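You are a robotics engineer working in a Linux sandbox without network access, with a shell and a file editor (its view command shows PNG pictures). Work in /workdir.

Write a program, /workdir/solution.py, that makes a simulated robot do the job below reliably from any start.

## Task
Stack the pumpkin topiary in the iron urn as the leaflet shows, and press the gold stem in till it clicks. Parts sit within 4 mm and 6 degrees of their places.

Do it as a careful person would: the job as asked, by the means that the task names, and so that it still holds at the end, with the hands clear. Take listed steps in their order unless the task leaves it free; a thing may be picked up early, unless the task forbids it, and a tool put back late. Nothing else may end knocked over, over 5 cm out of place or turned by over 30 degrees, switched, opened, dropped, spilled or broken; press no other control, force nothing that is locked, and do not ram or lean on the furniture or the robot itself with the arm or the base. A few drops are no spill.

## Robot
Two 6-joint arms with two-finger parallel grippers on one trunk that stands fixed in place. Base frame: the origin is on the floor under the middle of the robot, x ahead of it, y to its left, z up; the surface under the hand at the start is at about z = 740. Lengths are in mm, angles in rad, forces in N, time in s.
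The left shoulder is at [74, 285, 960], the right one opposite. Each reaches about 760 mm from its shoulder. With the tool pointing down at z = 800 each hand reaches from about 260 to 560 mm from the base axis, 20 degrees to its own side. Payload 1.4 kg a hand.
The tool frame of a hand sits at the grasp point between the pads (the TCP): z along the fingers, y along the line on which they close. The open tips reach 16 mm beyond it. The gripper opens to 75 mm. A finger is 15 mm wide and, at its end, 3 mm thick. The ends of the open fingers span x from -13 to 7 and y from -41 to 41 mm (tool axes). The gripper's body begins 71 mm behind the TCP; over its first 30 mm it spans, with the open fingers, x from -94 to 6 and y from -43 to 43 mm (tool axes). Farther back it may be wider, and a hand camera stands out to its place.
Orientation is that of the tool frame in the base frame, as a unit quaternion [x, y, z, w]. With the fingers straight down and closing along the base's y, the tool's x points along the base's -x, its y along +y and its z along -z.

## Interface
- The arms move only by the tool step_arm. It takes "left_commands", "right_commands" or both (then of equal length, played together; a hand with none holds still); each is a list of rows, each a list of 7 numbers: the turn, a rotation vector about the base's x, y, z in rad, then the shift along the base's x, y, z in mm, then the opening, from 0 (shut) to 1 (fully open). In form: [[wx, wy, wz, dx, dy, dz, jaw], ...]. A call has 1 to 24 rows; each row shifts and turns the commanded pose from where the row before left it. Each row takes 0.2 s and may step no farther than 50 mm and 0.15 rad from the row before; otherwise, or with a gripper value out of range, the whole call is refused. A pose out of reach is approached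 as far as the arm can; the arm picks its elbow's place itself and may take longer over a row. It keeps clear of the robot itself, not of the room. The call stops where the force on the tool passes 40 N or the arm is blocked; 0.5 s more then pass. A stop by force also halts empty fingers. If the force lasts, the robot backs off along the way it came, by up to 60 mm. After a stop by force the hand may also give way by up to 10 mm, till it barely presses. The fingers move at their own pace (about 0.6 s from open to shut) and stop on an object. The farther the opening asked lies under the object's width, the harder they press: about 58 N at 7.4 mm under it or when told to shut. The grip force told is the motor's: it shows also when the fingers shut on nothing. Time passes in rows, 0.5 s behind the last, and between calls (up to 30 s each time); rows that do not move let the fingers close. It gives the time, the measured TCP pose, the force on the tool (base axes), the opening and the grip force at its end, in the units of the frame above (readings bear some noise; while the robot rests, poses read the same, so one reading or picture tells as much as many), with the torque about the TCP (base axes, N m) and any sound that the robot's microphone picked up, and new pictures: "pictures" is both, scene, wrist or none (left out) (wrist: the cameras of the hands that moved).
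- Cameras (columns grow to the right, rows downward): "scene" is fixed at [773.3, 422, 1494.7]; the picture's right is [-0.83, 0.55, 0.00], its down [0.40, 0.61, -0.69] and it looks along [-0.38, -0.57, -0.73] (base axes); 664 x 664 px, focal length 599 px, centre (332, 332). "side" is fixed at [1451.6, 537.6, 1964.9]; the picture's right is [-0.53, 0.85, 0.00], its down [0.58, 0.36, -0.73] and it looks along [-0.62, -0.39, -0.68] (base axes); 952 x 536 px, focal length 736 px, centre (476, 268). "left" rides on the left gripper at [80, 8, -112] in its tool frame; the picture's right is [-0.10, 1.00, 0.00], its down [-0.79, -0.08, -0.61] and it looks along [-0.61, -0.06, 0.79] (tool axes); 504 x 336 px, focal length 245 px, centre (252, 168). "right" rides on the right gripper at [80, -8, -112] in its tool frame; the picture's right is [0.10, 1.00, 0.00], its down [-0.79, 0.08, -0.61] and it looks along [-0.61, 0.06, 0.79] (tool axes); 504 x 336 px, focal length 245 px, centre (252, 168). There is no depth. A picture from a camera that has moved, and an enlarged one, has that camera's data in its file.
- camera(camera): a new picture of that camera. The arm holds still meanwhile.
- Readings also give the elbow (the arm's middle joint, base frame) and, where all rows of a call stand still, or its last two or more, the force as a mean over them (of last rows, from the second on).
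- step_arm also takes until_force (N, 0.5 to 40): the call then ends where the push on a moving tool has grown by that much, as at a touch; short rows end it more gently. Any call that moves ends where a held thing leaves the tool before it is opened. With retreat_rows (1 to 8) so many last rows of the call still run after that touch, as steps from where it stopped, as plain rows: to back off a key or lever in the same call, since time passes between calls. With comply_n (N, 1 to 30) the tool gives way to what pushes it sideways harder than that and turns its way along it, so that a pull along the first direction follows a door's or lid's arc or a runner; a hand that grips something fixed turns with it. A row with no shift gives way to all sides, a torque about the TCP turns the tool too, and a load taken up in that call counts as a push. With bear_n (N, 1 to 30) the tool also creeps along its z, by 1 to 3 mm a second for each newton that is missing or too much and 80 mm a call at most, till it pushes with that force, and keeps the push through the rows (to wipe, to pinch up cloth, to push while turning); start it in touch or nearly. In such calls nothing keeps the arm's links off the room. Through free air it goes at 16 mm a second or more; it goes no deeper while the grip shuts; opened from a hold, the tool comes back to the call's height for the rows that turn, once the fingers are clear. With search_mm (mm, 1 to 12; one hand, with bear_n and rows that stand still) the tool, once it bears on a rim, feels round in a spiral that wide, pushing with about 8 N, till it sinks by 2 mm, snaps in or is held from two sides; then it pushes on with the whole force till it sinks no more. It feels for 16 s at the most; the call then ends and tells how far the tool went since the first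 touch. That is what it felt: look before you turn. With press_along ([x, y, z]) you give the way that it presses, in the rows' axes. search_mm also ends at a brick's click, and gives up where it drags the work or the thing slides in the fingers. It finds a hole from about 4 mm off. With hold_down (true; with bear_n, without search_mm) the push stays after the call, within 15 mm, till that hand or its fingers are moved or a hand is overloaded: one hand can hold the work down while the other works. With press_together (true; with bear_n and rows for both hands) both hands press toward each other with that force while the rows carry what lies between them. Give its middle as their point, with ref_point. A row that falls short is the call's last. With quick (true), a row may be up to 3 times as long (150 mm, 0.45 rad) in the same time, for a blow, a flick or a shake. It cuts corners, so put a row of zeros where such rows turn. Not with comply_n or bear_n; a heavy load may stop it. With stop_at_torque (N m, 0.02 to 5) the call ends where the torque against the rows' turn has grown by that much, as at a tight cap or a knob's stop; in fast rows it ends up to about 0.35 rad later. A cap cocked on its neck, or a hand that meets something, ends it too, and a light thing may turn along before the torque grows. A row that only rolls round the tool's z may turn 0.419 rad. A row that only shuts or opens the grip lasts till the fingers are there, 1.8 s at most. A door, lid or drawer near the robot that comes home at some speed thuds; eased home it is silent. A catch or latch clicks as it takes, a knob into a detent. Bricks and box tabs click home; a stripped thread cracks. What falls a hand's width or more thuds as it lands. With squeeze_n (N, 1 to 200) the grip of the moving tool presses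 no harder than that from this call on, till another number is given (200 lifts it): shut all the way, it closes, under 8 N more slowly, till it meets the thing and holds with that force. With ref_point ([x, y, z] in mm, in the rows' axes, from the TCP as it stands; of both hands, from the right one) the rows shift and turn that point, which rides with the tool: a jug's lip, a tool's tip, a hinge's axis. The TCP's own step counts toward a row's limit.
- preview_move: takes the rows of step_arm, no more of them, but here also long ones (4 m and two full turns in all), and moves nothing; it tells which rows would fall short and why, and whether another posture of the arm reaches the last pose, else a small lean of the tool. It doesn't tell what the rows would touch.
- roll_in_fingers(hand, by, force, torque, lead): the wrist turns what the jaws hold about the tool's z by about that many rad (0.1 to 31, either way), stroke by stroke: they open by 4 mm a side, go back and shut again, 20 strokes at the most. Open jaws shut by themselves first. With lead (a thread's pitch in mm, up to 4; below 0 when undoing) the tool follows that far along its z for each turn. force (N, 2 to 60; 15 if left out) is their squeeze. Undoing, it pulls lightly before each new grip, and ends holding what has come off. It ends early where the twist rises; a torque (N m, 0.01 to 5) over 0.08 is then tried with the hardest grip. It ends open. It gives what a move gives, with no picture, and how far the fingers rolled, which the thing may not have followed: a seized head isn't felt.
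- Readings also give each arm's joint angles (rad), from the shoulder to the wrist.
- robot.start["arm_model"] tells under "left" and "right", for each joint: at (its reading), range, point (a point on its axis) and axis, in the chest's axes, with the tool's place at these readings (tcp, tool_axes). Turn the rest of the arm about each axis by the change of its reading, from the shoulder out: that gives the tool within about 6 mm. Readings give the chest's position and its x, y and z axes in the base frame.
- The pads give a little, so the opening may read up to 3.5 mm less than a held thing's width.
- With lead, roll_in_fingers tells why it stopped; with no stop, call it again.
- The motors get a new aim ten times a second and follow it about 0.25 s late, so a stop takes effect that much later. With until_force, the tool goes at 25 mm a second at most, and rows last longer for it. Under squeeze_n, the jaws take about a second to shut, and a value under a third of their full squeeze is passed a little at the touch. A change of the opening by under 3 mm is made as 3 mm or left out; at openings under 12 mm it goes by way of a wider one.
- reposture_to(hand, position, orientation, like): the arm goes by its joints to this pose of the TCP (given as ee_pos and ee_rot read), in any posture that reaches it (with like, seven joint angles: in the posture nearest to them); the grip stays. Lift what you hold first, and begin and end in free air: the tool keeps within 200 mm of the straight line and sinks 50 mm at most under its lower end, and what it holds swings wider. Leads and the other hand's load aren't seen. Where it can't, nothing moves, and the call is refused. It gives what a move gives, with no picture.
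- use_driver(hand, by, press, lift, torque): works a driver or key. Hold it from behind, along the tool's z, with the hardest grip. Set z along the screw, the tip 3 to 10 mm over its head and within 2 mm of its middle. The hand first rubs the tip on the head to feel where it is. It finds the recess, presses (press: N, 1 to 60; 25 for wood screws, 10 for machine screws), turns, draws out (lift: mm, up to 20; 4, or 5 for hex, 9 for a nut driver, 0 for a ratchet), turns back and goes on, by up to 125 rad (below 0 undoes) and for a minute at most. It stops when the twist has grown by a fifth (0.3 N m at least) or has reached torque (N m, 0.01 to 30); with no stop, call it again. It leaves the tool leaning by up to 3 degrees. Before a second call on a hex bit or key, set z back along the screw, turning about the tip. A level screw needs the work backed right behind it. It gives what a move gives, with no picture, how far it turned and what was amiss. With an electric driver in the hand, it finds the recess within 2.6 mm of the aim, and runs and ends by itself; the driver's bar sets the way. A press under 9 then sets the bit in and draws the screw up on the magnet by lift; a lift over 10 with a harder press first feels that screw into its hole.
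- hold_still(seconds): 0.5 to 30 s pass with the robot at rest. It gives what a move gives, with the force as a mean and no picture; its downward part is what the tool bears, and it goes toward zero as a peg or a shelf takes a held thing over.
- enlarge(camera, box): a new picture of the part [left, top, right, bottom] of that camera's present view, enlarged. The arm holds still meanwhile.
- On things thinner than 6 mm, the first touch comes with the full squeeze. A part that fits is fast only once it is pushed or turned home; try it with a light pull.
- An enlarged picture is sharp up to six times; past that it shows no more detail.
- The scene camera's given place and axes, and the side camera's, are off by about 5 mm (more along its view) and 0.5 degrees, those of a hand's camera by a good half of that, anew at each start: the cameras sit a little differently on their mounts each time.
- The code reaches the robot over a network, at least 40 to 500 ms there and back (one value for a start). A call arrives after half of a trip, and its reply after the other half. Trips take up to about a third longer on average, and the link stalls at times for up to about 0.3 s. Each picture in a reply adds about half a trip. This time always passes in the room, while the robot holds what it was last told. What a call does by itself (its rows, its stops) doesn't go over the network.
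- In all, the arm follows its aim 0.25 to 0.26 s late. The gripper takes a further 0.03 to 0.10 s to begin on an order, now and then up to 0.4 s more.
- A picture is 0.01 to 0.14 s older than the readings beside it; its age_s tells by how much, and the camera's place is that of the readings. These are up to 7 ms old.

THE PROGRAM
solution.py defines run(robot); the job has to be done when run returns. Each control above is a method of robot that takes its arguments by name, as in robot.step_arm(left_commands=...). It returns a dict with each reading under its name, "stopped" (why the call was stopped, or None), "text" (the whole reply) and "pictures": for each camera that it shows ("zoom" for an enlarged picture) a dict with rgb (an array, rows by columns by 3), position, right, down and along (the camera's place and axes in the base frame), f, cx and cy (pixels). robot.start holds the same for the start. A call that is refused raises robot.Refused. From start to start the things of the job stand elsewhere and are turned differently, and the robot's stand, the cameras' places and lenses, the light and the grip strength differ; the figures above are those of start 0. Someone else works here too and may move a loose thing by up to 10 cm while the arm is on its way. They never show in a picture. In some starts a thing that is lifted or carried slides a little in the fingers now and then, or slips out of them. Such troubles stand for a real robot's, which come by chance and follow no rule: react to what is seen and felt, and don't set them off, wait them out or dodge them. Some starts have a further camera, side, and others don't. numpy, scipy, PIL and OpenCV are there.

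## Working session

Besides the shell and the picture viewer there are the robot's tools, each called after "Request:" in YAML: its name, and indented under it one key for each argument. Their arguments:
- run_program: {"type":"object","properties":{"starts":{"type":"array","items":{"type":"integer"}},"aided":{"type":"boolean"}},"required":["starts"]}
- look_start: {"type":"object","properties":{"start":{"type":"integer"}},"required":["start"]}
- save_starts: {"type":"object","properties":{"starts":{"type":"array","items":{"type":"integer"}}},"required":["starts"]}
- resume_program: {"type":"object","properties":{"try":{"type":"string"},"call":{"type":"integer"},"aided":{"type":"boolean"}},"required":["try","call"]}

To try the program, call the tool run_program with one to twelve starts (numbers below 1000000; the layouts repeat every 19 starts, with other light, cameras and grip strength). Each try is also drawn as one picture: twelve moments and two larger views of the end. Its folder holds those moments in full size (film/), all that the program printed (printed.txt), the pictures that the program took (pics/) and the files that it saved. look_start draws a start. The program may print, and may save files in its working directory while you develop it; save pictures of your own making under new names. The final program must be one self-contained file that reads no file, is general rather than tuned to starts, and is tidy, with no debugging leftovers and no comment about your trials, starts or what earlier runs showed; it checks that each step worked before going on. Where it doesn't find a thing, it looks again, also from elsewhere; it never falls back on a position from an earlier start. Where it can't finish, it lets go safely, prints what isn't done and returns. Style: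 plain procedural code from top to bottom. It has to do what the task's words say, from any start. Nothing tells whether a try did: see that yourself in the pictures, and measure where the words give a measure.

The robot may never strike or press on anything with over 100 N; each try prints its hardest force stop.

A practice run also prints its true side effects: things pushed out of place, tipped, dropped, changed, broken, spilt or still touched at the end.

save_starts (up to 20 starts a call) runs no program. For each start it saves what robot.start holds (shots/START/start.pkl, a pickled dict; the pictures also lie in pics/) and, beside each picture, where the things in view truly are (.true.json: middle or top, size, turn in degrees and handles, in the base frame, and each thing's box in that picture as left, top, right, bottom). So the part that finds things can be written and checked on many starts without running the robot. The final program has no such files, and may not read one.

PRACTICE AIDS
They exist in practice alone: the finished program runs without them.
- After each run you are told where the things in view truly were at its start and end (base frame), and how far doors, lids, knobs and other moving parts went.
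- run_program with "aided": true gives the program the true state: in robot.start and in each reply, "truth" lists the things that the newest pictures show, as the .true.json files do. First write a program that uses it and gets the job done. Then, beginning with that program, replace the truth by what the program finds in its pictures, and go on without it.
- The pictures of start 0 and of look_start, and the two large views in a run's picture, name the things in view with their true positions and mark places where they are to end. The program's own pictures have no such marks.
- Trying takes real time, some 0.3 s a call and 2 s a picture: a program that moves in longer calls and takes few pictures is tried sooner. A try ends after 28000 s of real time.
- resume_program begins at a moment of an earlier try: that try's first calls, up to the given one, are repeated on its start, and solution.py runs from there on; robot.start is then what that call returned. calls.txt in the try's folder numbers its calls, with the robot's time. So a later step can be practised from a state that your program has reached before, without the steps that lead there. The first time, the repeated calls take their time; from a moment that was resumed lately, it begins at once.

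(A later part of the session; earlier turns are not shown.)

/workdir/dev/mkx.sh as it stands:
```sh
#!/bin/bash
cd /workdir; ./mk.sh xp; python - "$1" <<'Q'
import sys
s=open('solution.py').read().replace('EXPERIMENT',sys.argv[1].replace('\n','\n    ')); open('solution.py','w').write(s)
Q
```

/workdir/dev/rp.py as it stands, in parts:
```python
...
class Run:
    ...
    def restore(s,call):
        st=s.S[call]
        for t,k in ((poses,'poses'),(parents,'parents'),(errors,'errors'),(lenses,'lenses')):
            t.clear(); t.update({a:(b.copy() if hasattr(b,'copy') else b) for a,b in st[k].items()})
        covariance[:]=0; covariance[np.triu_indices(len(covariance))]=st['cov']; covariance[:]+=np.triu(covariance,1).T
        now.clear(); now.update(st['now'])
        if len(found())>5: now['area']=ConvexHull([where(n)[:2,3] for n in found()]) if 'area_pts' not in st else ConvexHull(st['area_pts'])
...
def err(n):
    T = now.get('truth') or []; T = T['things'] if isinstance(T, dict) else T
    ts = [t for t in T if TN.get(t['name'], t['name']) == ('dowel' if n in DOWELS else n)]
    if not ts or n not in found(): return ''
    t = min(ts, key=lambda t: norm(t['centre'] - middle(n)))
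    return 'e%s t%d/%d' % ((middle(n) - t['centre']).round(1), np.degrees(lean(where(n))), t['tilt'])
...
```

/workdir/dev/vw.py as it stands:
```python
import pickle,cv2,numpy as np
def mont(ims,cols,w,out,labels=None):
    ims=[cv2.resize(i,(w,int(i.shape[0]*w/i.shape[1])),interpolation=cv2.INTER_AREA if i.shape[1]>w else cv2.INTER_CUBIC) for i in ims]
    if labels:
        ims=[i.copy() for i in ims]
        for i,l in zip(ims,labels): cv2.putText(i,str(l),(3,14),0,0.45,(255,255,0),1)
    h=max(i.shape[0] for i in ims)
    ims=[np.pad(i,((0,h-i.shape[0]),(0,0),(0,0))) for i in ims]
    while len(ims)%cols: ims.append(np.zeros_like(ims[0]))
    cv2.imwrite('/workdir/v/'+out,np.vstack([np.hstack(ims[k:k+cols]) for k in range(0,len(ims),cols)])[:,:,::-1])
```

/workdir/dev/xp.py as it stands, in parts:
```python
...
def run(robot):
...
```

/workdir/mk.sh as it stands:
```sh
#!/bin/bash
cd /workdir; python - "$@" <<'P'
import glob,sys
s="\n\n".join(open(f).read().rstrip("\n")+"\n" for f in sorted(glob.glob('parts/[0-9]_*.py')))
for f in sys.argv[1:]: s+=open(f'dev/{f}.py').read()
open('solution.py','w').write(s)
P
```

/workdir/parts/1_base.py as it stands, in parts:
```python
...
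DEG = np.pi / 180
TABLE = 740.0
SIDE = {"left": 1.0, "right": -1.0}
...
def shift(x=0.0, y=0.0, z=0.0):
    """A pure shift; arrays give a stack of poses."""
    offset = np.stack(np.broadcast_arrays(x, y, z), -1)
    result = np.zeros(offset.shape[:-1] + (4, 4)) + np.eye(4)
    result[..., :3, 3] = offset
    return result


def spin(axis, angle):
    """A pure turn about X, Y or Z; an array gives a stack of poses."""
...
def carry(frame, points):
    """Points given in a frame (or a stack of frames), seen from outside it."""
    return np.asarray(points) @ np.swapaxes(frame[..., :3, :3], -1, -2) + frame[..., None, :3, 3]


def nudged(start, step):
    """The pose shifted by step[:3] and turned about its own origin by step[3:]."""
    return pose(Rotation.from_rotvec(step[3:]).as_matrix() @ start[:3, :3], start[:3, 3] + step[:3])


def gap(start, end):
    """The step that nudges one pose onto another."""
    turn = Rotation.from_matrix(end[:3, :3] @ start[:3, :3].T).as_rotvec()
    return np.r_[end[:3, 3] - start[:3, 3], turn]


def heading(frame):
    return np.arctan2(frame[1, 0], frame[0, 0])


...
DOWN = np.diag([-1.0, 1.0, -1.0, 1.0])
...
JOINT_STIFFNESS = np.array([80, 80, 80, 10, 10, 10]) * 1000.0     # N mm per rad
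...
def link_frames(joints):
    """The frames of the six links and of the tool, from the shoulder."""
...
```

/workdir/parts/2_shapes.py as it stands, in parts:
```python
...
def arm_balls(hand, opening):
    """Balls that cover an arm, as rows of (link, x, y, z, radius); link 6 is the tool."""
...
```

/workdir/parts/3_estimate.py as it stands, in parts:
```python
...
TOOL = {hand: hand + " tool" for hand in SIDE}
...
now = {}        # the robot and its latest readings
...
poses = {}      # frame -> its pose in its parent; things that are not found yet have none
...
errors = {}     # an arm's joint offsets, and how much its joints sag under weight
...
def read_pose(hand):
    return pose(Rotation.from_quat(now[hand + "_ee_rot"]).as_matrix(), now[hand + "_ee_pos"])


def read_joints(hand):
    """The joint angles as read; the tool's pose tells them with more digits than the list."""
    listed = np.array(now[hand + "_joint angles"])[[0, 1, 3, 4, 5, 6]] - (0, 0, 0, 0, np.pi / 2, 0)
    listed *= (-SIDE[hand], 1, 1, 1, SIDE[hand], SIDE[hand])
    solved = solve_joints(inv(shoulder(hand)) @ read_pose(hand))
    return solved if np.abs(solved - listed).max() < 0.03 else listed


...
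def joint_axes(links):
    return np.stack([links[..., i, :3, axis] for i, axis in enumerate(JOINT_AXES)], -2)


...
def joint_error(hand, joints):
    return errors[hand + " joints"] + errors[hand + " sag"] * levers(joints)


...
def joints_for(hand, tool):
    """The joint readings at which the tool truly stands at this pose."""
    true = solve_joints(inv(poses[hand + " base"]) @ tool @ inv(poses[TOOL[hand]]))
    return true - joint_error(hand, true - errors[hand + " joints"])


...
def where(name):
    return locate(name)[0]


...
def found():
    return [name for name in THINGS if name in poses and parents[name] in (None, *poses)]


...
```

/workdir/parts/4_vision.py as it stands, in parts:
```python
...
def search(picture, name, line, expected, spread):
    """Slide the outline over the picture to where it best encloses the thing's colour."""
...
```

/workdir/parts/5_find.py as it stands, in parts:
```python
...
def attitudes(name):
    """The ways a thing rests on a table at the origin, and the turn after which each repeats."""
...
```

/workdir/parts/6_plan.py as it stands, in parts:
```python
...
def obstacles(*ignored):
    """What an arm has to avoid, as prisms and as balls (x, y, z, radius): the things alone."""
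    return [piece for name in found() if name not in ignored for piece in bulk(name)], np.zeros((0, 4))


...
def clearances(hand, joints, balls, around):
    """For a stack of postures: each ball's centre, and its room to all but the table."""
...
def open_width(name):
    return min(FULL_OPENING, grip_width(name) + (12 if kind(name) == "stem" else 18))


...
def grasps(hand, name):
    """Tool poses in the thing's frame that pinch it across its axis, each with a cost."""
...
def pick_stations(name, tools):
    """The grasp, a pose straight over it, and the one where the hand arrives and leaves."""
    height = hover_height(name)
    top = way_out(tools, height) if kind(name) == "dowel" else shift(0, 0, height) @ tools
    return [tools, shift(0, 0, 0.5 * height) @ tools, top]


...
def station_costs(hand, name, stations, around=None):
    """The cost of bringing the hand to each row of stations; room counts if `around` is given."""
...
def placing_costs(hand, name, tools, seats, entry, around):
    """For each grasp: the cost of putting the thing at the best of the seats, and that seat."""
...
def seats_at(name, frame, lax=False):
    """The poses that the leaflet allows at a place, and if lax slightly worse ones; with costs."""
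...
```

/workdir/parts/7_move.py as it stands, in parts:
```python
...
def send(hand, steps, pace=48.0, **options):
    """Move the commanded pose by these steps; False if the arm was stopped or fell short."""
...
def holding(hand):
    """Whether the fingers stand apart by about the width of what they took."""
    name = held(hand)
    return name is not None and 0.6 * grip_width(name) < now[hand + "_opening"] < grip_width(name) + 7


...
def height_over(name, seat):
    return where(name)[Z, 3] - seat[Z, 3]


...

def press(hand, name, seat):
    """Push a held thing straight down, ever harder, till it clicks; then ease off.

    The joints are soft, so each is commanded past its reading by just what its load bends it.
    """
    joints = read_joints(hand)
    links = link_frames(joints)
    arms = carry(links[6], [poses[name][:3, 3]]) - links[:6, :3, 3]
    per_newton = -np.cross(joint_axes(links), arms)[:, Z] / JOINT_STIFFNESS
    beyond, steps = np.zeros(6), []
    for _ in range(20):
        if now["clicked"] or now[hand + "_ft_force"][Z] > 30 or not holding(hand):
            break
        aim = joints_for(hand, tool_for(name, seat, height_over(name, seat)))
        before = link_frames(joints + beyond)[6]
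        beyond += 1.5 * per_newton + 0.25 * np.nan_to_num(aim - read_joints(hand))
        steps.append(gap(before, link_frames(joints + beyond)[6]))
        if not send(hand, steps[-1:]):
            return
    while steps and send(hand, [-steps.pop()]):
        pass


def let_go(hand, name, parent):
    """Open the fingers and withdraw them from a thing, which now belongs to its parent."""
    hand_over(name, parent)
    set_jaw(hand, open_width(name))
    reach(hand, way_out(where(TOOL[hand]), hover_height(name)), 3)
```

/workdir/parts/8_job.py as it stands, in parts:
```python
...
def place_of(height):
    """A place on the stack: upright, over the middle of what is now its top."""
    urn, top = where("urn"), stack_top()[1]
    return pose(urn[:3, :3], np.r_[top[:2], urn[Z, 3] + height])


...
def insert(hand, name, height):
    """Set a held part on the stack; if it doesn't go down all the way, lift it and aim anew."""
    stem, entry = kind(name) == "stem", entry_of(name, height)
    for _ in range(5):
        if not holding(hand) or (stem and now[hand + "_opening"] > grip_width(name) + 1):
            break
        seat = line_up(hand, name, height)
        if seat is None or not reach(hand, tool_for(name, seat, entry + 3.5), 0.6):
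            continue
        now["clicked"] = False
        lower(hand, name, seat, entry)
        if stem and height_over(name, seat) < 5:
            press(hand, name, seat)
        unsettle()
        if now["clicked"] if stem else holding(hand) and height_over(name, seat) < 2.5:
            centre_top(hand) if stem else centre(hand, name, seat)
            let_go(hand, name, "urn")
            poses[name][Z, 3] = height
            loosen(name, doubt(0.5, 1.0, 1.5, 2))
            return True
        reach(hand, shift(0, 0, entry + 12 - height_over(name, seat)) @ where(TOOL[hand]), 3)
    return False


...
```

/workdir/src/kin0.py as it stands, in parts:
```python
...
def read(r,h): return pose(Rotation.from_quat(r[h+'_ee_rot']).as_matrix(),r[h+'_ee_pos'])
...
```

Request:
resume_program:
  try: "014_start55"
  call: 499

```text
start 55: the program ran to its end; ended at 615 s after 10 calls; force stops 0; side effects: tp stem is still touched; picture: runs/015_start55/film.png
truly, at the start (base frame, mm): iron topiary urn middle [559.0, 27.0, 789.0], turned -79.0 degrees; dowel middle [309.0, -139.0, 769.0], turned -106.0 degrees; red leaf collar middle [484.0, 264.0, 747.0], turned -103.0 degrees; large orange stacking pumpkin middle [483.0, -193.0, 766.0], turned -98.0 degrees; dowel middle [294.0, -191.0, 769.0], turned -106.0 degrees; yellow leaf collar middle [562.0, 480.0, 747.0], turned 176.0 degrees; medium white stacking pumpkin middle [274.0, -9.0, 763.0], turned -167.0 degrees; dowel middle [280.0, -244.0, 769.0], turned -106.0 degrees; brown leaf collar middle [341.0, 100.0, 747.0], turned -167.0 degrees; small green stacking pumpkin middle [422.0, -24.0, 760.0], turned -176.0 degrees; gold stem middle [443.0, 63.0, 748.0], turned -7.0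 degrees; dowel holder middle [294.0, -191.0, 751.0], turned -106.0 degrees; stem rest middle [410.0, -280.0, 748.0], turned -90.0 degrees
truly, at the end (base frame, mm): iron topiary urn middle [559.0, 27.0, 789.0], turned -79.0 degrees; dowel middle [558.0, 27.0, 844.0], turned -113.0 degrees; red leaf collar middle [557.0, 27.0, 845.0], turned -138.0 degrees; large orange stacking pumpkin middle [558.0, 28.0, 878.0], turned -76.0 degrees; dowel middle [558.0, 28.0, 910.0], turned -93.0 degrees; yellow leaf collar middle [559.0, 28.0, 911.0], turned 102.0 degrees; medium white stacking pumpkin middle [558.0, 29.0, 941.0], turned -149.0 degrees; dowel middle [558.0, 28.0, 969.0], turned -60.0 degrees; brown leaf collar middle [558.0, 28.0, 971.0], turned -137.0 degrees; small green stacking pumpkin middle [557.0, 27.0, 998.0], turned -148.0 degrees; gold stem middle [557.0, 30.0, 1037.0], turned 107.0 degrees; topiary leaflet middle [777.0, 78.0, 873.0], turned -90.0 degrees; dowel holder middle [293.0, -189.0, 751.0], turned -105.0 degrees; stem rest middle [410.0, -280.0, 748.0], turned -90.0 degrees
0.5 dt 0.90 [-1.  1. -6.] F [-0.2, 0.5, -1.0] [ 0.3 -0.1  0.1 -0.2 -0.1  0.2] None []
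1.0 dt 0.90 [ -2.   1. -12.] F [1.4, -0.1, 1.1] [ 0.1 -0.2 -0.3 -0.  -0.1  0.2] None []
1.5 dt 0.80 [ -3.   2. -18.] F [0.0, -1.0, 1.5] [ 0.3 -0.3 -0.9 -0.  -0.1  0.2] None []
2.0 dt 0.80 [ -4.   2. -24.] F [-0.7, 0.2, 1.2] [-0.8 -1.2 -1.1 -0.  -0.1 -0. ] None []
2.5 dt 0.90 [ -5.   3. -30.] F [-0.9, 0.9, 3.2] [-0.1  0.3 -1.3 -0.  -0.1 -0. ] None []
3.0 dt 0.80 [ -6.   4. -36.] F [2.3, -0.5, 3.5] [-0.6 -0.7 -1.4 -0.  -0.1 -0. ] None []
3.5 dt 0.80 [ -7.   5. -41.] F [0.7, 0.2, 5.0] [ 0.1  0.3 -1.7  0.   0.   0.2] None []
4.0 dt 0.80 [ -8.   5. -47.] F [-0.2, -0.3, 3.8] [-0.1 -0.1 -1.7  0.1 -0.1 -0. ] None []
4.5 dt 0.90 [-10.   6. -53.] F [0.0, 1.5, 3.3] [ 0.3  0.7 -2.1  0.2 -0.   0.2] None []
5.0 dt 1.30 [-11.   7. -59.] F [0.2, 0.0, -0.5] [ 1.  -0.2  3.8 -0.9 -1.1  0.2] stopped in row 1 (left hand): the arm was blocked; the commanded pose is now the measured one []
time: 615.3
left_ee_pos: [560.8, 30.6, 1017.7]
left_ee_rot: [0.031, 0.701, -0.153, 0.696]
left_ft_force: [0.2, 0.0, -0.5]
left_ft_torque: [-0.03, -0.01, 0.03]
left_opening: 10.6
left_grip_force: 55.0
left_joint angles: [0.571, 0.41, 0.0, 2.014, -0.869, 1.881, 0.168]
left_elbow: [164.8, 232.0, 1201.9]
right_ee_pos: [366.1, -179.2, 1123.6]
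right_ee_rot: [-0.544, 0.697, 0.033, 0.465]
right_ft_force: [-0.1, 0.5, -0.3]
right_ft_torque: [0.01, -0.02, -0.01]
right_opening: 74.5
right_grip_force: 0.1
right_joint angles: [0.293, -0.401, 0.0, 1.85, 0.77, 1.213, -0.852]
right_elbow: [-18.9, -323.9, 1203.0]
left joints allow a turn about the tool's z of: [2.094, -1.745]
chest position: [0.0, 0.0, 960.1]
chest axes: [[1.0, 0.0, 0.0], [0.0, 1.0, 0.0], [0.0, 0.0, 1.0]]
stops so far: 1
stopped in row 1 (left hand): the arm was blocked; the commanded pose is now the measured one
```

```bash
cd /workdir && dev/mkx.sh 'for f in np.arange(0, 20, 2.0):
    if go(f, f + 2, 3, bear_n=f + 2, press_along=[0, 0, -1]): break
    print(now["text"].split("chest axes")[1][55:])
print(now["text"][-400:])'
```

```text
(no output)
```

Request:
resume_program:
  try: "014_start55"
  call: 499

```text
start 55: the program ran to its end; ended at 611 s after 3 calls; force stops 0; side effects: tp stem is still touched; picture: runs/016_start55/film.png
truly, at the start (base frame, mm): iron topiary urn middle [559.0, 27.0, 789.0], turned -79.0 degrees; dowel middle [309.0, -139.0, 769.0], turned -106.0 degrees; red leaf collar middle [484.0, 264.0, 747.0], turned -103.0 degrees; large orange stacking pumpkin middle [483.0, -193.0, 766.0], turned -98.0 degrees; dowel middle [294.0, -191.0, 769.0], turned -106.0 degrees; yellow leaf collar middle [562.0, 480.0, 747.0], turned 176.0 degrees; medium white stacking pumpkin middle [274.0, -9.0, 763.0], turned -167.0 degrees; dowel middle [280.0, -244.0, 769.0], turned -106.0 degrees; brown leaf collar middle [341.0, 100.0, 747.0], turned -167.0 degrees; small green stacking pumpkin middle [422.0, -24.0, 760.0], turned -176.0 degrees; gold stem middle [443.0, 63.0, 748.0], turned -7.0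 degrees; dowel holder middle [294.0, -191.0, 751.0], turned -106.0 degrees; stem rest middle [410.0, -280.0, 748.0], turned -90.0 degrees
truly, at the end (base frame, mm): iron topiary urn middle [559.0, 27.0, 789.0], turned -79.0 degrees; red leaf collar middle [557.0, 27.0, 845.0], turned -138.0 degrees; large orange stacking pumpkin middle [558.0, 28.0, 878.0], turned -76.0 degrees; yellow leaf collar middle [559.0, 28.0, 911.0], turned 102.0 degrees; medium white stacking pumpkin middle [558.0, 29.0, 941.0], turned -149.0 degrees; brown leaf collar middle [558.0, 28.0, 971.0], turned -137.0 degrees; small green stacking pumpkin middle [558.0, 27.0, 998.0], turned -148.0 degrees; gold stem middle [558.0, 29.0, 1037.0], turned 107.0 degrees; topiary leaflet middle [777.0, 78.0, 873.0], turned -90.0 degrees; dowel holder middle [293.0, -189.0, 751.0], turned -105.0 degrees; stem rest middle [410.0, -280.0, 748.0], turned -90.0 degrees
2.0 dt 1.20 [ -4.   2. -24.] F [0.6, -0.2, 3.5] [-0.1 -1.5 -1.4 -0.1 -0.3  0.1] None []

4.0 dt 1.30 [ -8.   5. -47.] F [-0.7, 0.5, 5.1] [ 0.7  0.3 -2.  -0.1 -0.5  0.2] None []
1.0]]
6.0 dt 1.70 [-14.   9. -70.] F [-0.1, 0.6, -0.3] [ 1.1 -1.6  4.2 -1.4 -2.3  0.1] stopped in row 3 (left hand): the arm was blocked; the commanded pose is now the measured one []
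5
right_grip_force: 0.2
right_joint angles: [0.293, -0.401, 0.0, 1.85, 0.77, 1.213, -0.852]
right_elbow: [-18.9, -323.9, 1203.0]
left joints allow a turn about the tool's z of: [2.094, -1.745]
chest position: [0.0, 0.0, 960.1]
chest axes: [[1.0, 0.0, 0.0], [0.0, 1.0, 0.0], [0.0, 0.0, 1.0]]
stops so far: 1
stopped in row 3 (left hand): the arm was blocked; the commanded pose is now the measured one
```

```bash
cd /workdir && dev/mkx.sh 'for f in (4, 8, 12, 16, 20):
    if go(f, f, 8, bear_n=f, press_along=[0, 0, -1]): break
    print(now["text"].split("1.0]]")[-1], now["left_ft_torque"])
print(now["text"][-200:])'
```

```text
(no output)
```

Request:
resume_program:
  try: "014_start55"
  call: 499

```text
start 55: the program ran to its end; ended at 614 s after 3 calls; force stops 0; side effects: tp stem is still touched; picture: runs/017_start55/film.png
truly, at the start (base frame, mm): iron topiary urn middle [559.0, 27.0, 789.0], turned -79.0 degrees; dowel middle [309.0, -139.0, 769.0], turned -106.0 degrees; red leaf collar middle [484.0, 264.0, 747.0], turned -103.0 degrees; large orange stacking pumpkin middle [483.0, -193.0, 766.0], turned -98.0 degrees; dowel middle [294.0, -191.0, 769.0], turned -106.0 degrees; yellow leaf collar middle [562.0, 480.0, 747.0], turned 176.0 degrees; medium white stacking pumpkin middle [274.0, -9.0, 763.0], turned -167.0 degrees; dowel middle [280.0, -244.0, 769.0], turned -106.0 degrees; brown leaf collar middle [341.0, 100.0, 747.0], turned -167.0 degrees; small green stacking pumpkin middle [422.0, -24.0, 760.0], turned -176.0 degrees; gold stem middle [443.0, 63.0, 748.0], turned -7.0 degrees; dowel holder middle [294.0, -191.0, 751.0], turned -106.0 degrees; stem rest middle [410.0, -280.0, 748.0], turned -90.0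 degrees
truly, at the end (base frame, mm): iron topiary urn middle [559.0, 27.0, 789.0], turned -79.0 degrees; red leaf collar middle [558.0, 27.0, 845.0], turned -138.0 degrees; large orange stacking pumpkin middle [560.0, 26.0, 879.0], turned -76.0 degrees; yellow leaf collar middle [563.0, 25.0, 912.0], turned 102.0 degrees; medium white stacking pumpkin middle [564.0, 25.0, 942.0], turned -149.0 degrees; brown leaf collar middle [566.0, 23.0, 971.0], turned -138.0 degrees; small green stacking pumpkin middle [565.0, 23.0, 1001.0], turned -149.0 degrees; gold stem middle [560.0, 28.0, 1037.0], turned 107.0 degrees; topiary leaflet middle [777.0, 78.0, 873.0], turned -90.0 degrees; dowel holder middle [293.0, -189.0, 751.0], turned -105.0 degrees; stem rest middle [410.0, -280.0, 748.0], turned -90.0 degrees
4.0 dt 2.20 [ -8.   5. -47.] F [0.5, -0.5, 1.9] [ 1.7 -1.  -0.9 -1.5 -2.2  0.1] None []
 [0.01, 0.02, -0.01]
8.0 dt 2.30 [-21.  14. -93.] F [-0.9, 0.3, 4.3] [ 4.  -2.1 -2.  -3.4 -5.2  0.2] None []
 [-0.01, 0.02, -0.02]
12.0 dt 2.70 [ -39.   25. -135.] F [-0.5, -0.7, -0.6] [ 6.2 -4.2  1.5 -6.7 -9.8  0.1] stopped in row 8 (left hand): the arm was blocked; the commanded pose is now the measured one []
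osition: [0.0, 0.0, 960.1]
chest axes: [[1.0, 0.0, 0.0], [0.0, 1.0, 0.0], [0.0, 0.0, 1.0]]
stops so far: 1
stopped in row 8 (left hand): the arm was blocked; the commanded pose is now the measured one
```

```bash
cd /workdir && cat > /tmp/c2.py <<'P'
exec(open('/workdir/dev/rp.py').read())
import re,collections
np.set_printoptions(precision=2,suppress=True,linewidth=220)
def nums(s): return np.array([float(x) for x in re.findall(r'-?\d+\.?\d*',s)])
for f in sorted(glob.glob('/workdir/runs/01[34]*/out.txt')):
    L=open(f).read().split('\n'); run=f.split('/')[3]
    try: R=Run(run)
    except Exception: continue
    G=collections.defaultdict(list)
    for i,l in enumerate(L):
        if '> press' in l:
            t=float(l.split()[0]); hand=l.split()[3]
            c=[c for c,s in R.S.items() if s['now']['time']<=t][-1]; R.restore(c); q=read_joints(hand)
            T0=read_pose(hand); T=T0.copy(); ev=''; Q=[]; true=where(TOOL[hand]).copy()
            e=nums(err('urn').split('t')[0]); 
            if len(e)==3: true[:3,3]-=e
            for m in L[i+1:]:
                if '< press' in m: break
                if '!!' in m: ev='SNAP' if 'snap' in m else 'block'
                if ' step ' in m:
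                    s=nums(re.search(r'step \[(.*?)\]',m)[1])/[1,1,1,57,57,57]; T=nudged(T,s)
                    g=gap(true,T);h=gap(T0,T); Q.append((norm(h[:3]),norm(h[3:])*57,norm(g[:3]),norm(g[3:])*57))
                    if ev: break
            if ev: G[hand].append((ev,Q,gap(T0,true)*[1,1,1,57,57,57],np.degrees(joint_error(hand,q))))
    for hand,g in G.items():
        passed=np.max([Q[-2] if ev=='block' else Q[-1] for ev,Q,_,_ in g],0); bl=[Q[-1] for ev,Q,_,_ in g if ev=='block']
        print(run[4:],hand[0],len(g),'passed',passed.round(),'blocked',np.min(bl,0).round() if bl else None,'true-read',g[0][2].round(),g[0][3].round())
P
python /tmp/c2.py
```

```text
start1 r 1 passed [127.  27. 118.  25.] blocked None true-read [ 1. -3. -9. -2.  0. -1.] [ 1.  1.  0.  2. -2. -0.]
start10 r 20 passed [90. 17. 95. 20.] blocked [84. 15. 88. 16.] true-read [-9.  0.  5. -1. -2. -1.] [ 0.  0. -0. -1. -1.  2.]
start11 l 17 passed [102.  22. 107.  26.] blocked [87. 18. 94. 21.] true-read [-9. -1.  8. -3. -3.  1.] [ 0.  1.  1. -2.  1.  3.]
start14 l 1 passed [118.  26. 115.  27.] blocked None true-read [-2. -0. -3. -1. -1.  1.] [-0.  1. -0.  1.  1.  2.]
start18 l 2 passed [105.  21.  98.  20.] blocked [118.  24. 111.  23.] true-read [  4.   1. -10.   2.   1.   1.] [-0.  0.  0.  2.  2. -2.]
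start3 r 28 passed [109.  19. 102.  17.] blocked [95. 16. 87. 15.] true-read [ 0. -4. -8. -1.  1.  2.] [-0.  1.  1.  0.  3. -1.]
start4 l 1 passed [102.  23. 104.  30.] blocked None true-read [-1. -1.  2.  4. -7.  0.] [ 0.  1.  0. -1. -0. -6.]
start8 r 1 passed [109.  26.  98.  27.] blocked None true-read [ 21.   2. -21.  -4.  -3.  -1.] [-0.  0.  0.  5.  1.  7.]
start40 r 1 passed [101.  20.  94.  19.] blocked None true-read [ 1. -0. -7. -1. -0.  0.] [-0.  1.  0.  1.  0. -0.]
start41 r 31 passed [99. 17. 91. 15.] blocked [95. 16. 86. 14.] true-read [ 3. -4. -9. -1.  1.  2.] [-1.  1.  0.  1.  3. -1.]
start43 l 1 passed [47. 13. 42. 12.] blocked None true-read [-1.  2. -4. -0.  1. -0.] [ 0. -0.  1.  0. -1.  1.]
start44 l 1 passed [91. 22. 81. 19.] blocked None true-read [  8.   1. -14.   1.   3.  -1.] [ 0. -0.  1.  3. -1. -0.]
start47 r 1 passed [89. 18. 95. 21.] blocked None true-read [-8.  1.  7.  4.  0. -1.] [ 0.  0.  0. -2. -2. -3.]
start49 l 1 passed [113.  25. 117.  29.] blocked None true-read [-8. -3.  6. -3. -4.  1.] [-0.  1.  1. -2.  1.  3.]
start51 l 1 passed [104.  21. 113.  23.] blocked None true-read [-16.   0.  15.  -3.  -0.   1.] [-0.  0.  0. -4. -0.  5.]
start53 l 15 passed [91. 16. 84. 15.] blocked [102.  18.  95.  17.] true-read [ 4. -1. -8. -1.  1.  0.] [0. 1. 0. 1. 1. 2.]
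start53 r 13 passed [127.  20. 106.  16.] blocked [107.  17.  86.  13.] true-read [ 14.  -2. -21.  -3.   2.   1.] [ 0.  1.  1.  3.  1. -1.]
start54 r 7 passed [123.  26. 129.  29.] blocked [ 99.  21. 106.  23.] true-read [-14.  -0.   9.   2.  -2.  -1.] [ 1. -0.  0. -2. -2. -0.]
start55 l 15 passed [56. 10. 75. 14.] blocked [55.  9. 73. 14.] true-read [-12.   1.  19.  -2.  -3.  -1.] [ 0. -0.  0. -4. -1.  0.]
start55 r 5 passed [124.  24. 114.  23.] blocked [124.  23. 113.  21.] true-read [  6.   2. -13.  -0.   1.  -1.] [ 0.  1.  0.  3. -2. -2.]
```

```bash
cd /workdir && grep -h "blocked" runs/013*/out.txt | grep -o "stopped in row [0-9]*" | sort | uniq -c; dev/mkx.sh 'for top in (7, 10, 13, 16):
    T = [link_frames(joints + f * per)[6] for f in np.r_[np.linspace(0, top, 10), top, top, np.linspace(top, 0, 10)]]
    rows = [np.r_[gap(x, y)[3:], gap(x, y)[:3], 0].tolist() for x, y in zip(T, T[1:])]
    t = now["time"]; r = robot.step_arm(left_commands=rows); now.update(r)
    print(top, now["time"] - t, r["text"].split("1.0]]")[-1], (gap(p0, read_pose(hand)) * [1, 1, 1, 57, 57, 57]).round(1))
    if r["stopped"] or "heard" in r["text"]: break'
```

```text
      4 stopped in row 12
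      2 stopped in row 13
      2 stopped in row 18
      2 stopped in row 19
      2 stopped in row 2
     84 stopped in row 3
     44 stopped in row 4
```

Request:
resume_program:
  try: "014_start55"
  call: 499

```text
start 55: the program ran to its end; ended at 626 s after 4 calls; force stops 0; side effects: tp stem is still touched; picture: runs/018_start55/film.png
truly, at the start (base frame, mm): iron topiary urn middle [559.0, 27.0, 789.0], turned -79.0 degrees; dowel middle [309.0, -139.0, 769.0], turned -106.0 degrees; red leaf collar middle [484.0, 264.0, 747.0], turned -103.0 degrees; large orange stacking pumpkin middle [483.0, -193.0, 766.0], turned -98.0 degrees; dowel middle [294.0, -191.0, 769.0], turned -106.0 degrees; yellow leaf collar middle [562.0, 480.0, 747.0], turned 176.0 degrees; medium white stacking pumpkin middle [274.0, -9.0, 763.0], turned -167.0 degrees; dowel middle [280.0, -244.0, 769.0], turned -106.0 degrees; brown leaf collar middle [341.0, 100.0, 747.0], turned -167.0 degrees; small green stacking pumpkin middle [422.0, -24.0, 760.0], turned -176.0 degrees; gold stem middle [443.0, 63.0, 748.0], turned -7.0 degrees; dowel holder middle [294.0, -191.0, 751.0], turned -106.0 degrees; stem rest middle [410.0, -280.0, 748.0], turned -90.0 degrees
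truly, at the end (base frame, mm): iron topiary urn middle [559.0, 27.0, 789.0], turned -79.0 degrees; red leaf collar middle [557.0, 27.0, 845.0], turned -138.0 degrees; large orange stacking pumpkin middle [558.0, 27.0, 878.0], turned -76.0 degrees; yellow leaf collar middle [559.0, 28.0, 911.0], turned 102.0 degrees; medium white stacking pumpkin middle [559.0, 29.0, 941.0], turned -149.0 degrees; brown leaf collar middle [559.0, 28.0, 971.0], turned -137.0 degrees; small green stacking pumpkin middle [558.0, 28.0, 998.0], turned -148.0 degrees; gold stem middle [558.0, 31.0, 1032.0], turned 108.0 degrees; topiary leaflet middle [777.0, 78.0, 873.0], turned -90.0 degrees; dowel holder middle [293.0, -189.0, 751.0], turned -105.0 degrees; stem rest middle [410.0, -280.0, 748.0], turned -90.0 degrees
7 4.800000000000068  [-0.8 -0.9  0.1 -0.5 -0.2  0.2]
10 4.899999999999977  [ 0.6  0.3 -0.1 -0.6 -0.3  0.4]
13 4.7999999999999545  [ 1.   0.6  0.  -0.6 -0.3  0.3]
16 4.899999999999977 
heard: snap [ 0.2 -0.4 -1.9 -0.6 -0.1  0.3]
```

```bash
cd /workdir && python - <<'P'
def sub(f,a,b):
    s=open(f).read(); assert s.count(a)==1,(f,a,s.count(a)); open(f,'w').write(s.replace(a,b))
s=open('parts/7_move.py').read()
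a=s.index('def press('); b=s.index('def let_go(')
s=s[:a]+'''def press(hand, name, seat):
    """Give a held thing ever firmer pushes straight down, till it clicks.

    The joints are soft, so each is commanded past its reading by just what its load bends it.
    """
    for newtons in (13, 17, 21, 26):
        if now["clicked"] or not holding(hand) or not -6 < height_over(name, seat) < 5:
            return
        joints = read_joints(hand)
        links = link_frames(joints)
        arms = carry(links[6], [poses[name][:3, 3]]) - links[:6, :3, 3]
        bend = -newtons * np.cross(joint_axes(links), arms)[:, Z] / JOINT_STIFFNESS
        swell = np.minimum(np.r_[0:11, 11:-1:-1], 10)[:, None] / 10
        tools = link_frames(joints + swell * bend)[:, 6]
        if not send(hand, [gap(a, b) for a, b in zip(tools, tools[1:])]):
            return


'''+s[b:]
open('parts/7_move.py','w').write(s)
sub('parts/8_job.py','''        if stem and height_over(name, seat) < 5:
''','''        if stem:
''')
P
cat > dev/xq.py <<'P'


np.set_printoptions(precision=1, suppress=True, linewidth=220)
def run(robot):
    now.update(robot.start, robot=robot, clicked=False)
    hand = 'right'; T0 = read_pose(hand); out = open('out.txt', 'w')
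    def probe(Ts):
        Ts = [T0] + Ts
        rows = [np.r_[gap(x, y)[3:], gap(x, y)[:3], 0.37].tolist() for x, y in zip(Ts, Ts[1:])]
        return robot.preview_move(right_commands=rows)['text']
    for az in (0, 40, -40, 75):
      for slope in (10, 25, 45, 60, 75):
        for z in (778, 798, 830):
            R = spin(Z, az * DEG) @ spin(Y, slope * DEG) @ DOWN
            xs = np.arange(230, 150, -4)
            Ts = [shift(260, -239, z + 40) @ R] + [shift(x, -239, z) @ R for x in xs]
            print(az, slope, z, probe(Ts).replace('\n', ' | '), file=out, flush=True)
P
./mk.sh xq
```

```text
(no output)
```

Request:
run_program:
  starts: [38]
  aided: true

```text
start 38: the program ran to its end; ended at 4 s after 60 calls; force stops 0; side effects: none; picture: runs/019_start38/film.png
truly, at the start (base frame, mm): iron topiary urn middle [346.0, -91.0, 789.0], turned -66.0 degrees; dowel middle [236.0, -150.0, 769.0], turned -126.0 degrees; red leaf collar middle [522.0, 20.0, 747.0], turned -96.0 degrees; large orange stacking pumpkin middle [398.0, -390.0, 766.0], turned -157.0 degrees; dowel middle [203.0, -195.0, 769.0], turned -126.0 degrees; yellow leaf collar middle [667.0, -90.0, 747.0], turned -159.0 degrees; medium white stacking pumpkin middle [419.0, -184.0, 763.0], turned 116.0 degrees; dowel middle [171.0, -239.0, 769.0], turned -126.0 degrees; brown leaf collar middle [538.0, -263.0, 747.0], turned 68.0 degrees; small green stacking pumpkin middle [254.0, -403.0, 760.0], turned 153.0 degrees; gold stem middle [348.0, -291.0, 748.0], turned 70.0 degrees; dowel holder middle [203.0, -195.0, 751.0], turned -126.0 degrees; stem rest middle [163.0, -417.0, 748.0], turned -135.0 degrees
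truly, at the end (base frame, mm): iron topiary urn middle [346.0, -91.0, 789.0], turned -66.0 degrees; dowel middle [236.0, -150.0, 769.0], turned -126.0 degrees; red leaf collar middle [522.0, 20.0, 747.0], turned -96.0 degrees; large orange stacking pumpkin middle [398.0, -390.0, 766.0], turned -157.0 degrees; dowel middle [203.0, -195.0, 769.0], turned -126.0 degrees; yellow leaf collar middle [667.0, -90.0, 747.0], turned -159.0 degrees; medium white stacking pumpkin middle [419.0, -184.0, 763.0], turned 116.0 degrees; dowel middle [171.0, -239.0, 769.0], turned -126.0 degrees; brown leaf collar middle [538.0, -263.0, 747.0], turned 68.0 degrees; small green stacking pumpkin middle [254.0, -403.0, 760.0], turned 153.0 degrees; gold stem middle [348.0, -291.0, 748.0], turned 70.0 degrees; dowel holder middle [203.0, -195.0, 751.0], turned -126.0 degrees; stem rest middle [163.0, -417.0, 748.0], turned -135.0 degrees
```

```bash
cd /workdir && head -2 runs/019_start38/out.txt | cut -c1-900; python - <<'P'
import re
for l in open('/workdir/runs/019_start38/out.txt'):
    w=l.split()[:3]; m=re.findall(r'row (\d+): ([^;]*); short by ([\d.]+)',l)
    print(w, [(230-4*(int(a)-2),b[-12:],c) for a,b,c in m[:2]])
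P
```

```text
0 10 778 right hand would fall short: row 19, 20, 21 (row 19: the arm would meet the robot's body; short by 6.0 mm and 0.0 rad; no clear posture reaches the last pose from here)
0 10 798 right hand would fall short: row 15, 16, 17, 18, 19, 20, 21 (row 15: the arm would meet the robot's body; short by 5.0 mm and 0.0 rad; no clear posture reaches the last pose from here)
['0', '10', '778'] [(162, "robot's body", '6.0')]
['0', '10', '798'] [(178, "robot's body", '5.0')]
['0', '10', '830'] [(182, "robot's body", '6.0')]
['0', '25', '778'] [(158, "robot's body", '6.0')]
['0', '25', '798'] [(170, "robot's body", '3.0')]
['0', '25', '830'] [(174, "robot's body", '3.0')]
['0', '45', '778'] [(154, "robot's body", '4.0')]
['0', '45', '798'] [(174, "robot's body", '3.0')]
['0', '45', '830'] [(174, "robot's body", '6.0')]
['0', '60', '778'] [(234, 'he shoulder)', '27.0')]
['0', '60', '798'] [(234, 'he shoulder)', '49.0')]
['0', '60', '830'] [(234, 'he shoulder)', '85.0')]
['0', '75', '778'] [(234, 'he shoulder)', '116.0')]
['0', '75', '798'] [(234, 'he shoulder)', '118.0')]
['0', '75', '830'] [(234, 'he shoulder)', '114.0')]
['40', '10', '778'] [(198, "robot's body", '4.0')]
['40', '10', '798'] [(198, "robot's body", '4.0')]
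['40', '10', '830'] [(194, "robot's body", '4.0')]
['40', '25', '778'] [(190, "robot's body", '4.0')]
['40', '25', '798'] [(194, "robot's body", '4.0')]
['40', '25', '830'] [(194, "robot's body", '6.0')]
['40', '45', '778'] [(182, "robot's body", '7.0')]
['40', '45', '798'] [(198, "robot's body", '3.0')]
['40', '45', '830'] [(198, "robot's body", '5.0')]
['40', '60', '778'] [(234, 'he shoulder)', '16.0')]
['40', '60', '798'] [(234, 'he shoulder)', '39.0')]
['40', '60', '830'] [(234, 'he shoulder)', '79.0')]
['40', '75', '778'] [(234, 'he shoulder)', '110.0')]
['40', '75', '798'] [(234, 'he shoulder)', '112.0')]
['40', '75', '830'] [(234, 'he shoulder)', '110.0')]
['-40', '10', '778'] [(198, "robot's body", '3.0')]
['-40', '10', '798'] [(198, "robot's body", '3.0')]
['-40', '10', '830'] [(194, "robot's body", '4.0')]
['-40', '25', '778'] [(190, "robot's body", '4.0')]
['-40', '25', '798'] [(194, "robot's body", '4.0')]
['-40', '25', '830'] [(194, "robot's body", '6.0')]
['-40', '45', '778'] [(182, "robot's body", '7.0')]
['-40', '45', '798'] [(198, "robot's body", '3.0')]
['-40', '45', '830'] [(198, "robot's body", '5.0')]
['-40', '60', '778'] [(178, "robot's body", '6.0')]
['-40', '60', '798'] [(198, "robot's body", '6.0')]
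['-40', '60', '830'] [(198, "robot's body", '6.0')]
['-40', '75', '778'] [(234, 'he shoulder)', '44.0')]
['-40', '75', '798'] [(234, 'he shoulder)', '88.0')]
['-40', '75', '830'] [(234, 'he shoulder)', '104.0')]
['75', '10', '778'] [(218, "robot's body", '6.0')]
['75', '10', '798'] [(218, "robot's body", '6.0')]
['75', '10', '830'] [(210, "robot's body", '4.0')]
['75', '25', '778'] [(214, "robot's body", '7.0')]
['75', '25', '798'] [(214, "robot's body", '7.0')]
['75', '25', '830'] [(206, "robot's body", '7.0')]
['75', '45', '778'] [(230, 'he other arm', '5.0')]
['75', '45', '798'] [(234, 'he other arm', '16.0')]
['75', '45', '830'] [(234, 'he other arm', '29.0')]
['75', '60', '778'] [(234, 'he other arm', '13.0')]
['75', '60', '798'] [(234, 'he other arm', '13.0')]
['75', '60', '830'] [(234, 'he other arm', '39.0')]
['75', '75', '778'] [(234, 'he shoulder)', '38.0')]
['75', '75', '798'] [(234, 'he shoulder)', '64.0')]
['75', '75', '830'] [(234, 'he shoulder)', '91.0')]
```

```bash
cd /workdir && cat > /tmp/c3.py <<'P'
exec(open('/workdir/dev/rp.py').read())
R=Run('014_start48'); c=[c for c,s in R.S.items() if s['now']['time']<=651][-1]; R.restore(c)
name='gold stem'; around=obstacles(name); print(where(name), err(name), heading(where('urn'))/DEG, {k:np.degrees(v).round(1) for k,v in errors.items()})
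for hand in SIDE:
    tools,costs=grasps(hand,name)
    rough=costs+station_costs(hand,name,pick_stations(name,where(name)@tools)); ok=np.isfinite(rough)
    full=costs[ok]+station_costs(hand,name,pick_stations(name,where(name)@tools[ok]),around) if ok.any() else np.array([np.inf])
    print(hand,len(tools),ok.sum(),np.isfinite(full).sum(),full.min())
    for lax in (0,1):
        p=costs+placing_costs(hand,name,tools,seats_at(name,place_of(278),lax),10.9,around)[0]; print('  place',lax,np.isfinite(p).sum(),p.min())
    if ok.any():
        st=pick_stations(name,where(name)@tools[ok]); b=arm_balls(hand,open_width(name))
        C=[clearances(hand,joints_for(hand,s),b,around) for s in st]; Rm=np.array([np.minimum(r,c[...,2]-b[:,4]-TABLE) for c,r in C]); m=Rm.min((0,2))
        for i in np.argsort(-m)[:5]:
            k,j=np.unravel_index(Rm[:,i].argmin(),Rm[:,i].shape); g=st[0][i]
            print('    ',m[i].round(1),'station',k,b[j],'z',g[:3,2],'y',g[:3,1],joints_for(hand,g),rough[ok][i].round(1))
P
python /tmp/c3.py; grep -A8 "> add_part gold" runs/014_start48/out.txt | tail -3 | cut -c1-200;  grep "gold stem" runs/014_start48/out.txt | grep -E "ok|NO|seek" | cut -c1-130 | awk 'NR<8 || NR%8==0'
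```

```text
[[   0.93    0.33   -0.14  616.87]
 [   0.21   -0.19    0.96 -166.8 ]
 [   0.29   -0.93   -0.24  749.28]
 [   0.      0.      0.      1.  ]] e[ 0.9  8.4 -1.4] t104/106 96.35724997772597 {'left joints': array([ 0.2, -0.8,  0.6,  1.4,  0.1, -0.3]), 'left sag': array([0. , 0.5, 0. , 0.8, 0.3, 0. ]), 'right joints': array([ 0.5,  0.1, -0.5, -1.8, -0.7,  1.8]), 'right sag': array([0. , 0.2, 0.4, 0.8, 0.4, 0. ])}
left 21960 131 0 inf
  place 0 1596 0.11848523881591752
  place 1 2812 0.11848523881591752
     -15.0 station 0 [   6.   88.    9. -122.   15.] z [ 0.46 -0.68 -0.57] y [0.87 0.23 0.43] [-0.68  1.53  0.47  0.16 -0.24 -0.72] 11.5
     -15.0 station 0 [   6.   88.    9. -122.   15.] z [ 0.46 -0.68 -0.57] y [0.87 0.23 0.43] [-0.69  1.53  0.45  0.17 -0.24 -0.72] 13.1
     -15.0 station 0 [   6.   88.    9. -122.   15.] z [ 0.46 -0.68 -0.57] y [0.87 0.23 0.43] [-0.68  1.5   0.53  0.13 -0.24 -0.72] 11.3
     -15.0 station 0 [   6.   88.    9. -122.   15.] z [ 0.46 -0.68 -0.57] y [0.87 0.23 0.43] [-0.68  1.5   0.51  0.14 -0.24 -0.72] 11.7
     -15.0 station 0 [   6.   88.    9. -122.   15.] z [ 0.46 -0.68 -0.57] y [0.87 0.23 0.43] [-0.68  1.47  0.58  0.11 -0.24 -0.72] 11.3
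right 21960 299 55 4.061781597159473
  place 0 1580 0.11508200306464973
  place 1 2808 0.11508200306464973
     2.9 station 0 [ 6.   5.  13.9 13.5  1.8] z [ 0.28  0.07 -0.96] y [-0.93 -0.21 -0.29] [ 0.3   1.18  0.91  0.79 -0.01  1.45] 8.5
     2.8 station 0 [  6.   -3.5 -13.9  13.5   1.8] z [ 0.28  0.07 -0.96] y [0.93 0.21 0.29] [ 0.13  1.18  0.91  0.79  0.04 -1.53] 17.5
     2.6 station 0 [ 6.  -3.5 13.9 13.5  1.8] z [ 0.3  -0.02 -0.95] y [-0.93 -0.21 -0.29] [ 0.33  1.21  0.86  0.81 -0.1   1.43] 8.4
     2.6 station 0 [ 6.   5.  13.9 13.5  1.8] z [ 0.26  0.15 -0.95] y [-0.93 -0.21 -0.29] [0.27 1.16 0.93 0.78 0.09 1.48] 8.6
     2.5 station 0 [  6.    5.  -13.9  13.5   1.8] z [ 0.3  -0.02 -0.95] y [0.93 0.21 0.29] [ 0.16  1.16  0.93  0.78 -0.06 -1.55] 17.0
 660.9    - watch left [ 568.63   11.55 1017.31] 190 () = True  
 660.9    pic 525 left None
 660.9         ok  yellow collar  sup 0.60 col 0.66 sur 0.7 sh 0.49 e[-0.9  8.4 -0.5] t0/0
   0.0    - seek scene gold stem = True  
  47.5           ok  gold stem  sup 0.75 col 0.52 sur 3.9 sh 0.93 e[ 1.6 10.1 -0.7] t105/106
  67.2             ok  gold stem  sup 0.87 col 0.67 sur 1.0 sh 0.38 e[ 1.8  9.6 -0.8] t105/106
  72.0             ok  gold stem  sup 0.86 col 0.60 sur 1.4 sh 0.39 e[ 2.1  8.9 -1.2] t106/106
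  82.8             ok  gold stem + sup 0.92 col 0.65 sur 1.2 sh 0.30 e[ 3.4  9.3 -2.7] t112/106
  85.8             ok  gold stem  sup 0.81 col 0.50 sur 0.0 sh 0.33 e[ 3.3  9.3 -2.7] t113/106
 107.2         ok  gold stem  sup 0.68 col 0.54 sur 3.3 sh 0.39 e[ 3.3  9.2 -2.5] t111/106
 140.2             ok  gold stem  sup 0.78 col 0.77 sur 5.0 sh 0.68 e[ 3.   8.9 -2.5] t111/106
 345.6             ok  gold stem  sup 0.63 col 0.68 sur 3.0 sh 0.86 e[ 2.7  9.  -1.9] t107/106
 645.5         ok  gold stem + sup 0.63 col 0.39 sur 1.4 sh 0.30 e[ 1.6  7.9 -1.8] t105/106
```

```bash
cd /workdir && cat >> /tmp/c3.py <<'P'
print('neck'); hand='right'; tools,costs=grasps(hand,name); tools=tools[costs<4.9]; costs=costs[costs<4.9]
rough=costs+station_costs(hand,name,pick_stations(name,where(name)@tools)); ok=np.isfinite(rough); print(ok.sum())
st=pick_stations(name,where(name)@tools[ok]); b=arm_balls(hand,open_width(name))
C=[clearances(hand,joints_for(hand,s),b,around) for s in st]; Rm=np.array([np.minimum(r,c[...,2]-b[:,4]-TABLE) for c,r in C]); m=Rm.min((0,2))
for i in np.argsort(-m)[:5]:
    k,j=np.unravel_index(Rm[:,i].argmin(),Rm[:,i].shape); g=st[0][i]
    print('    ',m[i].round(1),'station',k,b[j],C[k][0][i,j],'z',g[:3,2],'y',g[:3,1],joints_for(hand,g),rough[ok][i].round(1))
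print(attitudes(name)[0][0],attitudes(name)[1][0])
for c in sorted(R.S)[3::12]:
    R.restore(c)
    if name in found(): print(c,where(name)[2],err(name))
P
python /tmp/c3.py | sed -n '/neck/,$p'
```

```text
neck
83
     0.1 station 0 [ 6.  -3.5 13.9 13.5  1.8] [ 601.64 -153.67  741.85] z [ 0.3  -0.02 -0.95] y [-0.93 -0.21 -0.29] [ 0.35  1.23  0.84  0.82 -0.11  1.41] 4.0
     -0.6 station 0 [ 6.   5.  13.9 13.5  1.8] [ 602.83 -158.13  741.19] z [ 0.28  0.07 -0.96] y [-0.93 -0.21 -0.29] [ 0.32  1.2   0.88  0.8  -0.02  1.43] 3.7
     -0.9 station 0 [ 6.  -3.5 13.9 13.5  1.8] [ 601.09 -149.83  740.88] z [ 0.3  -0.02 -0.95] y [-0.93 -0.21 -0.29] [ 0.35  1.24  0.83  0.83 -0.11  1.4 ] 3.6
     -1.0 station 0 [ 6.   5.  13.9 13.5  1.8] [ 602.93 -158.08  740.82] z [ 0.26  0.15 -0.95] y [-0.93 -0.21 -0.29] [0.29 1.18 0.91 0.78 0.08 1.46] 3.8
     -1.4 station 0 [ 6.   5.  13.9 13.5  1.8] [ 603.03 -158.    740.45] z [ 0.24  0.23 -0.94] y [-0.93 -0.21 -0.29] [0.26 1.17 0.93 0.77 0.17 1.49] 4.1
[[ 0.87 -0.5   0.    0.  ]
 [-0.13 -0.23 -0.96 11.  ]
 [ 0.48  0.83 -0.27  9.6 ]
 [ 0.    0.    0.    1.  ]] [[  0.87   0.5    0.     0.  ]
 [  0.13  -0.23   0.96 -11.  ]
 [  0.48  -0.83  -0.27   9.6 ]
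 [  0.     0.     0.     1.  ]]
52 [  0.4   -0.87  -0.28 749.81] e[ 2.1  9.  -1.1] t105/106
109 [  0.34  -0.87  -0.35 749.52] e[ 2.9  8.7 -2.5] t110/106
198 [  0.28  -0.91  -0.3  749.45] e[ 3.   8.9 -2. ] t107/106
255 [  0.27  -0.92  -0.3  749.48] e[ 2.9  9.  -1.9] t107/106
323 [  0.28  -0.91  -0.3  749.48] e[ 2.5  8.9 -1.9] t107/106
395 [  0.29  -0.93  -0.24 749.27] e[ 0.8  8.4 -1.4] t104/106
473 [  0.29  -0.93  -0.24 749.26] e[ 0.8  8.5 -1.4] t104/106
525 [  0.34  -0.9   -0.26 749.07] e[ 1.6  8.  -1.8] t105/106
549 [  0.34  -0.9   -0.26 749.1 ] e[ 1.7  8.1 -1.7] t105/106
```

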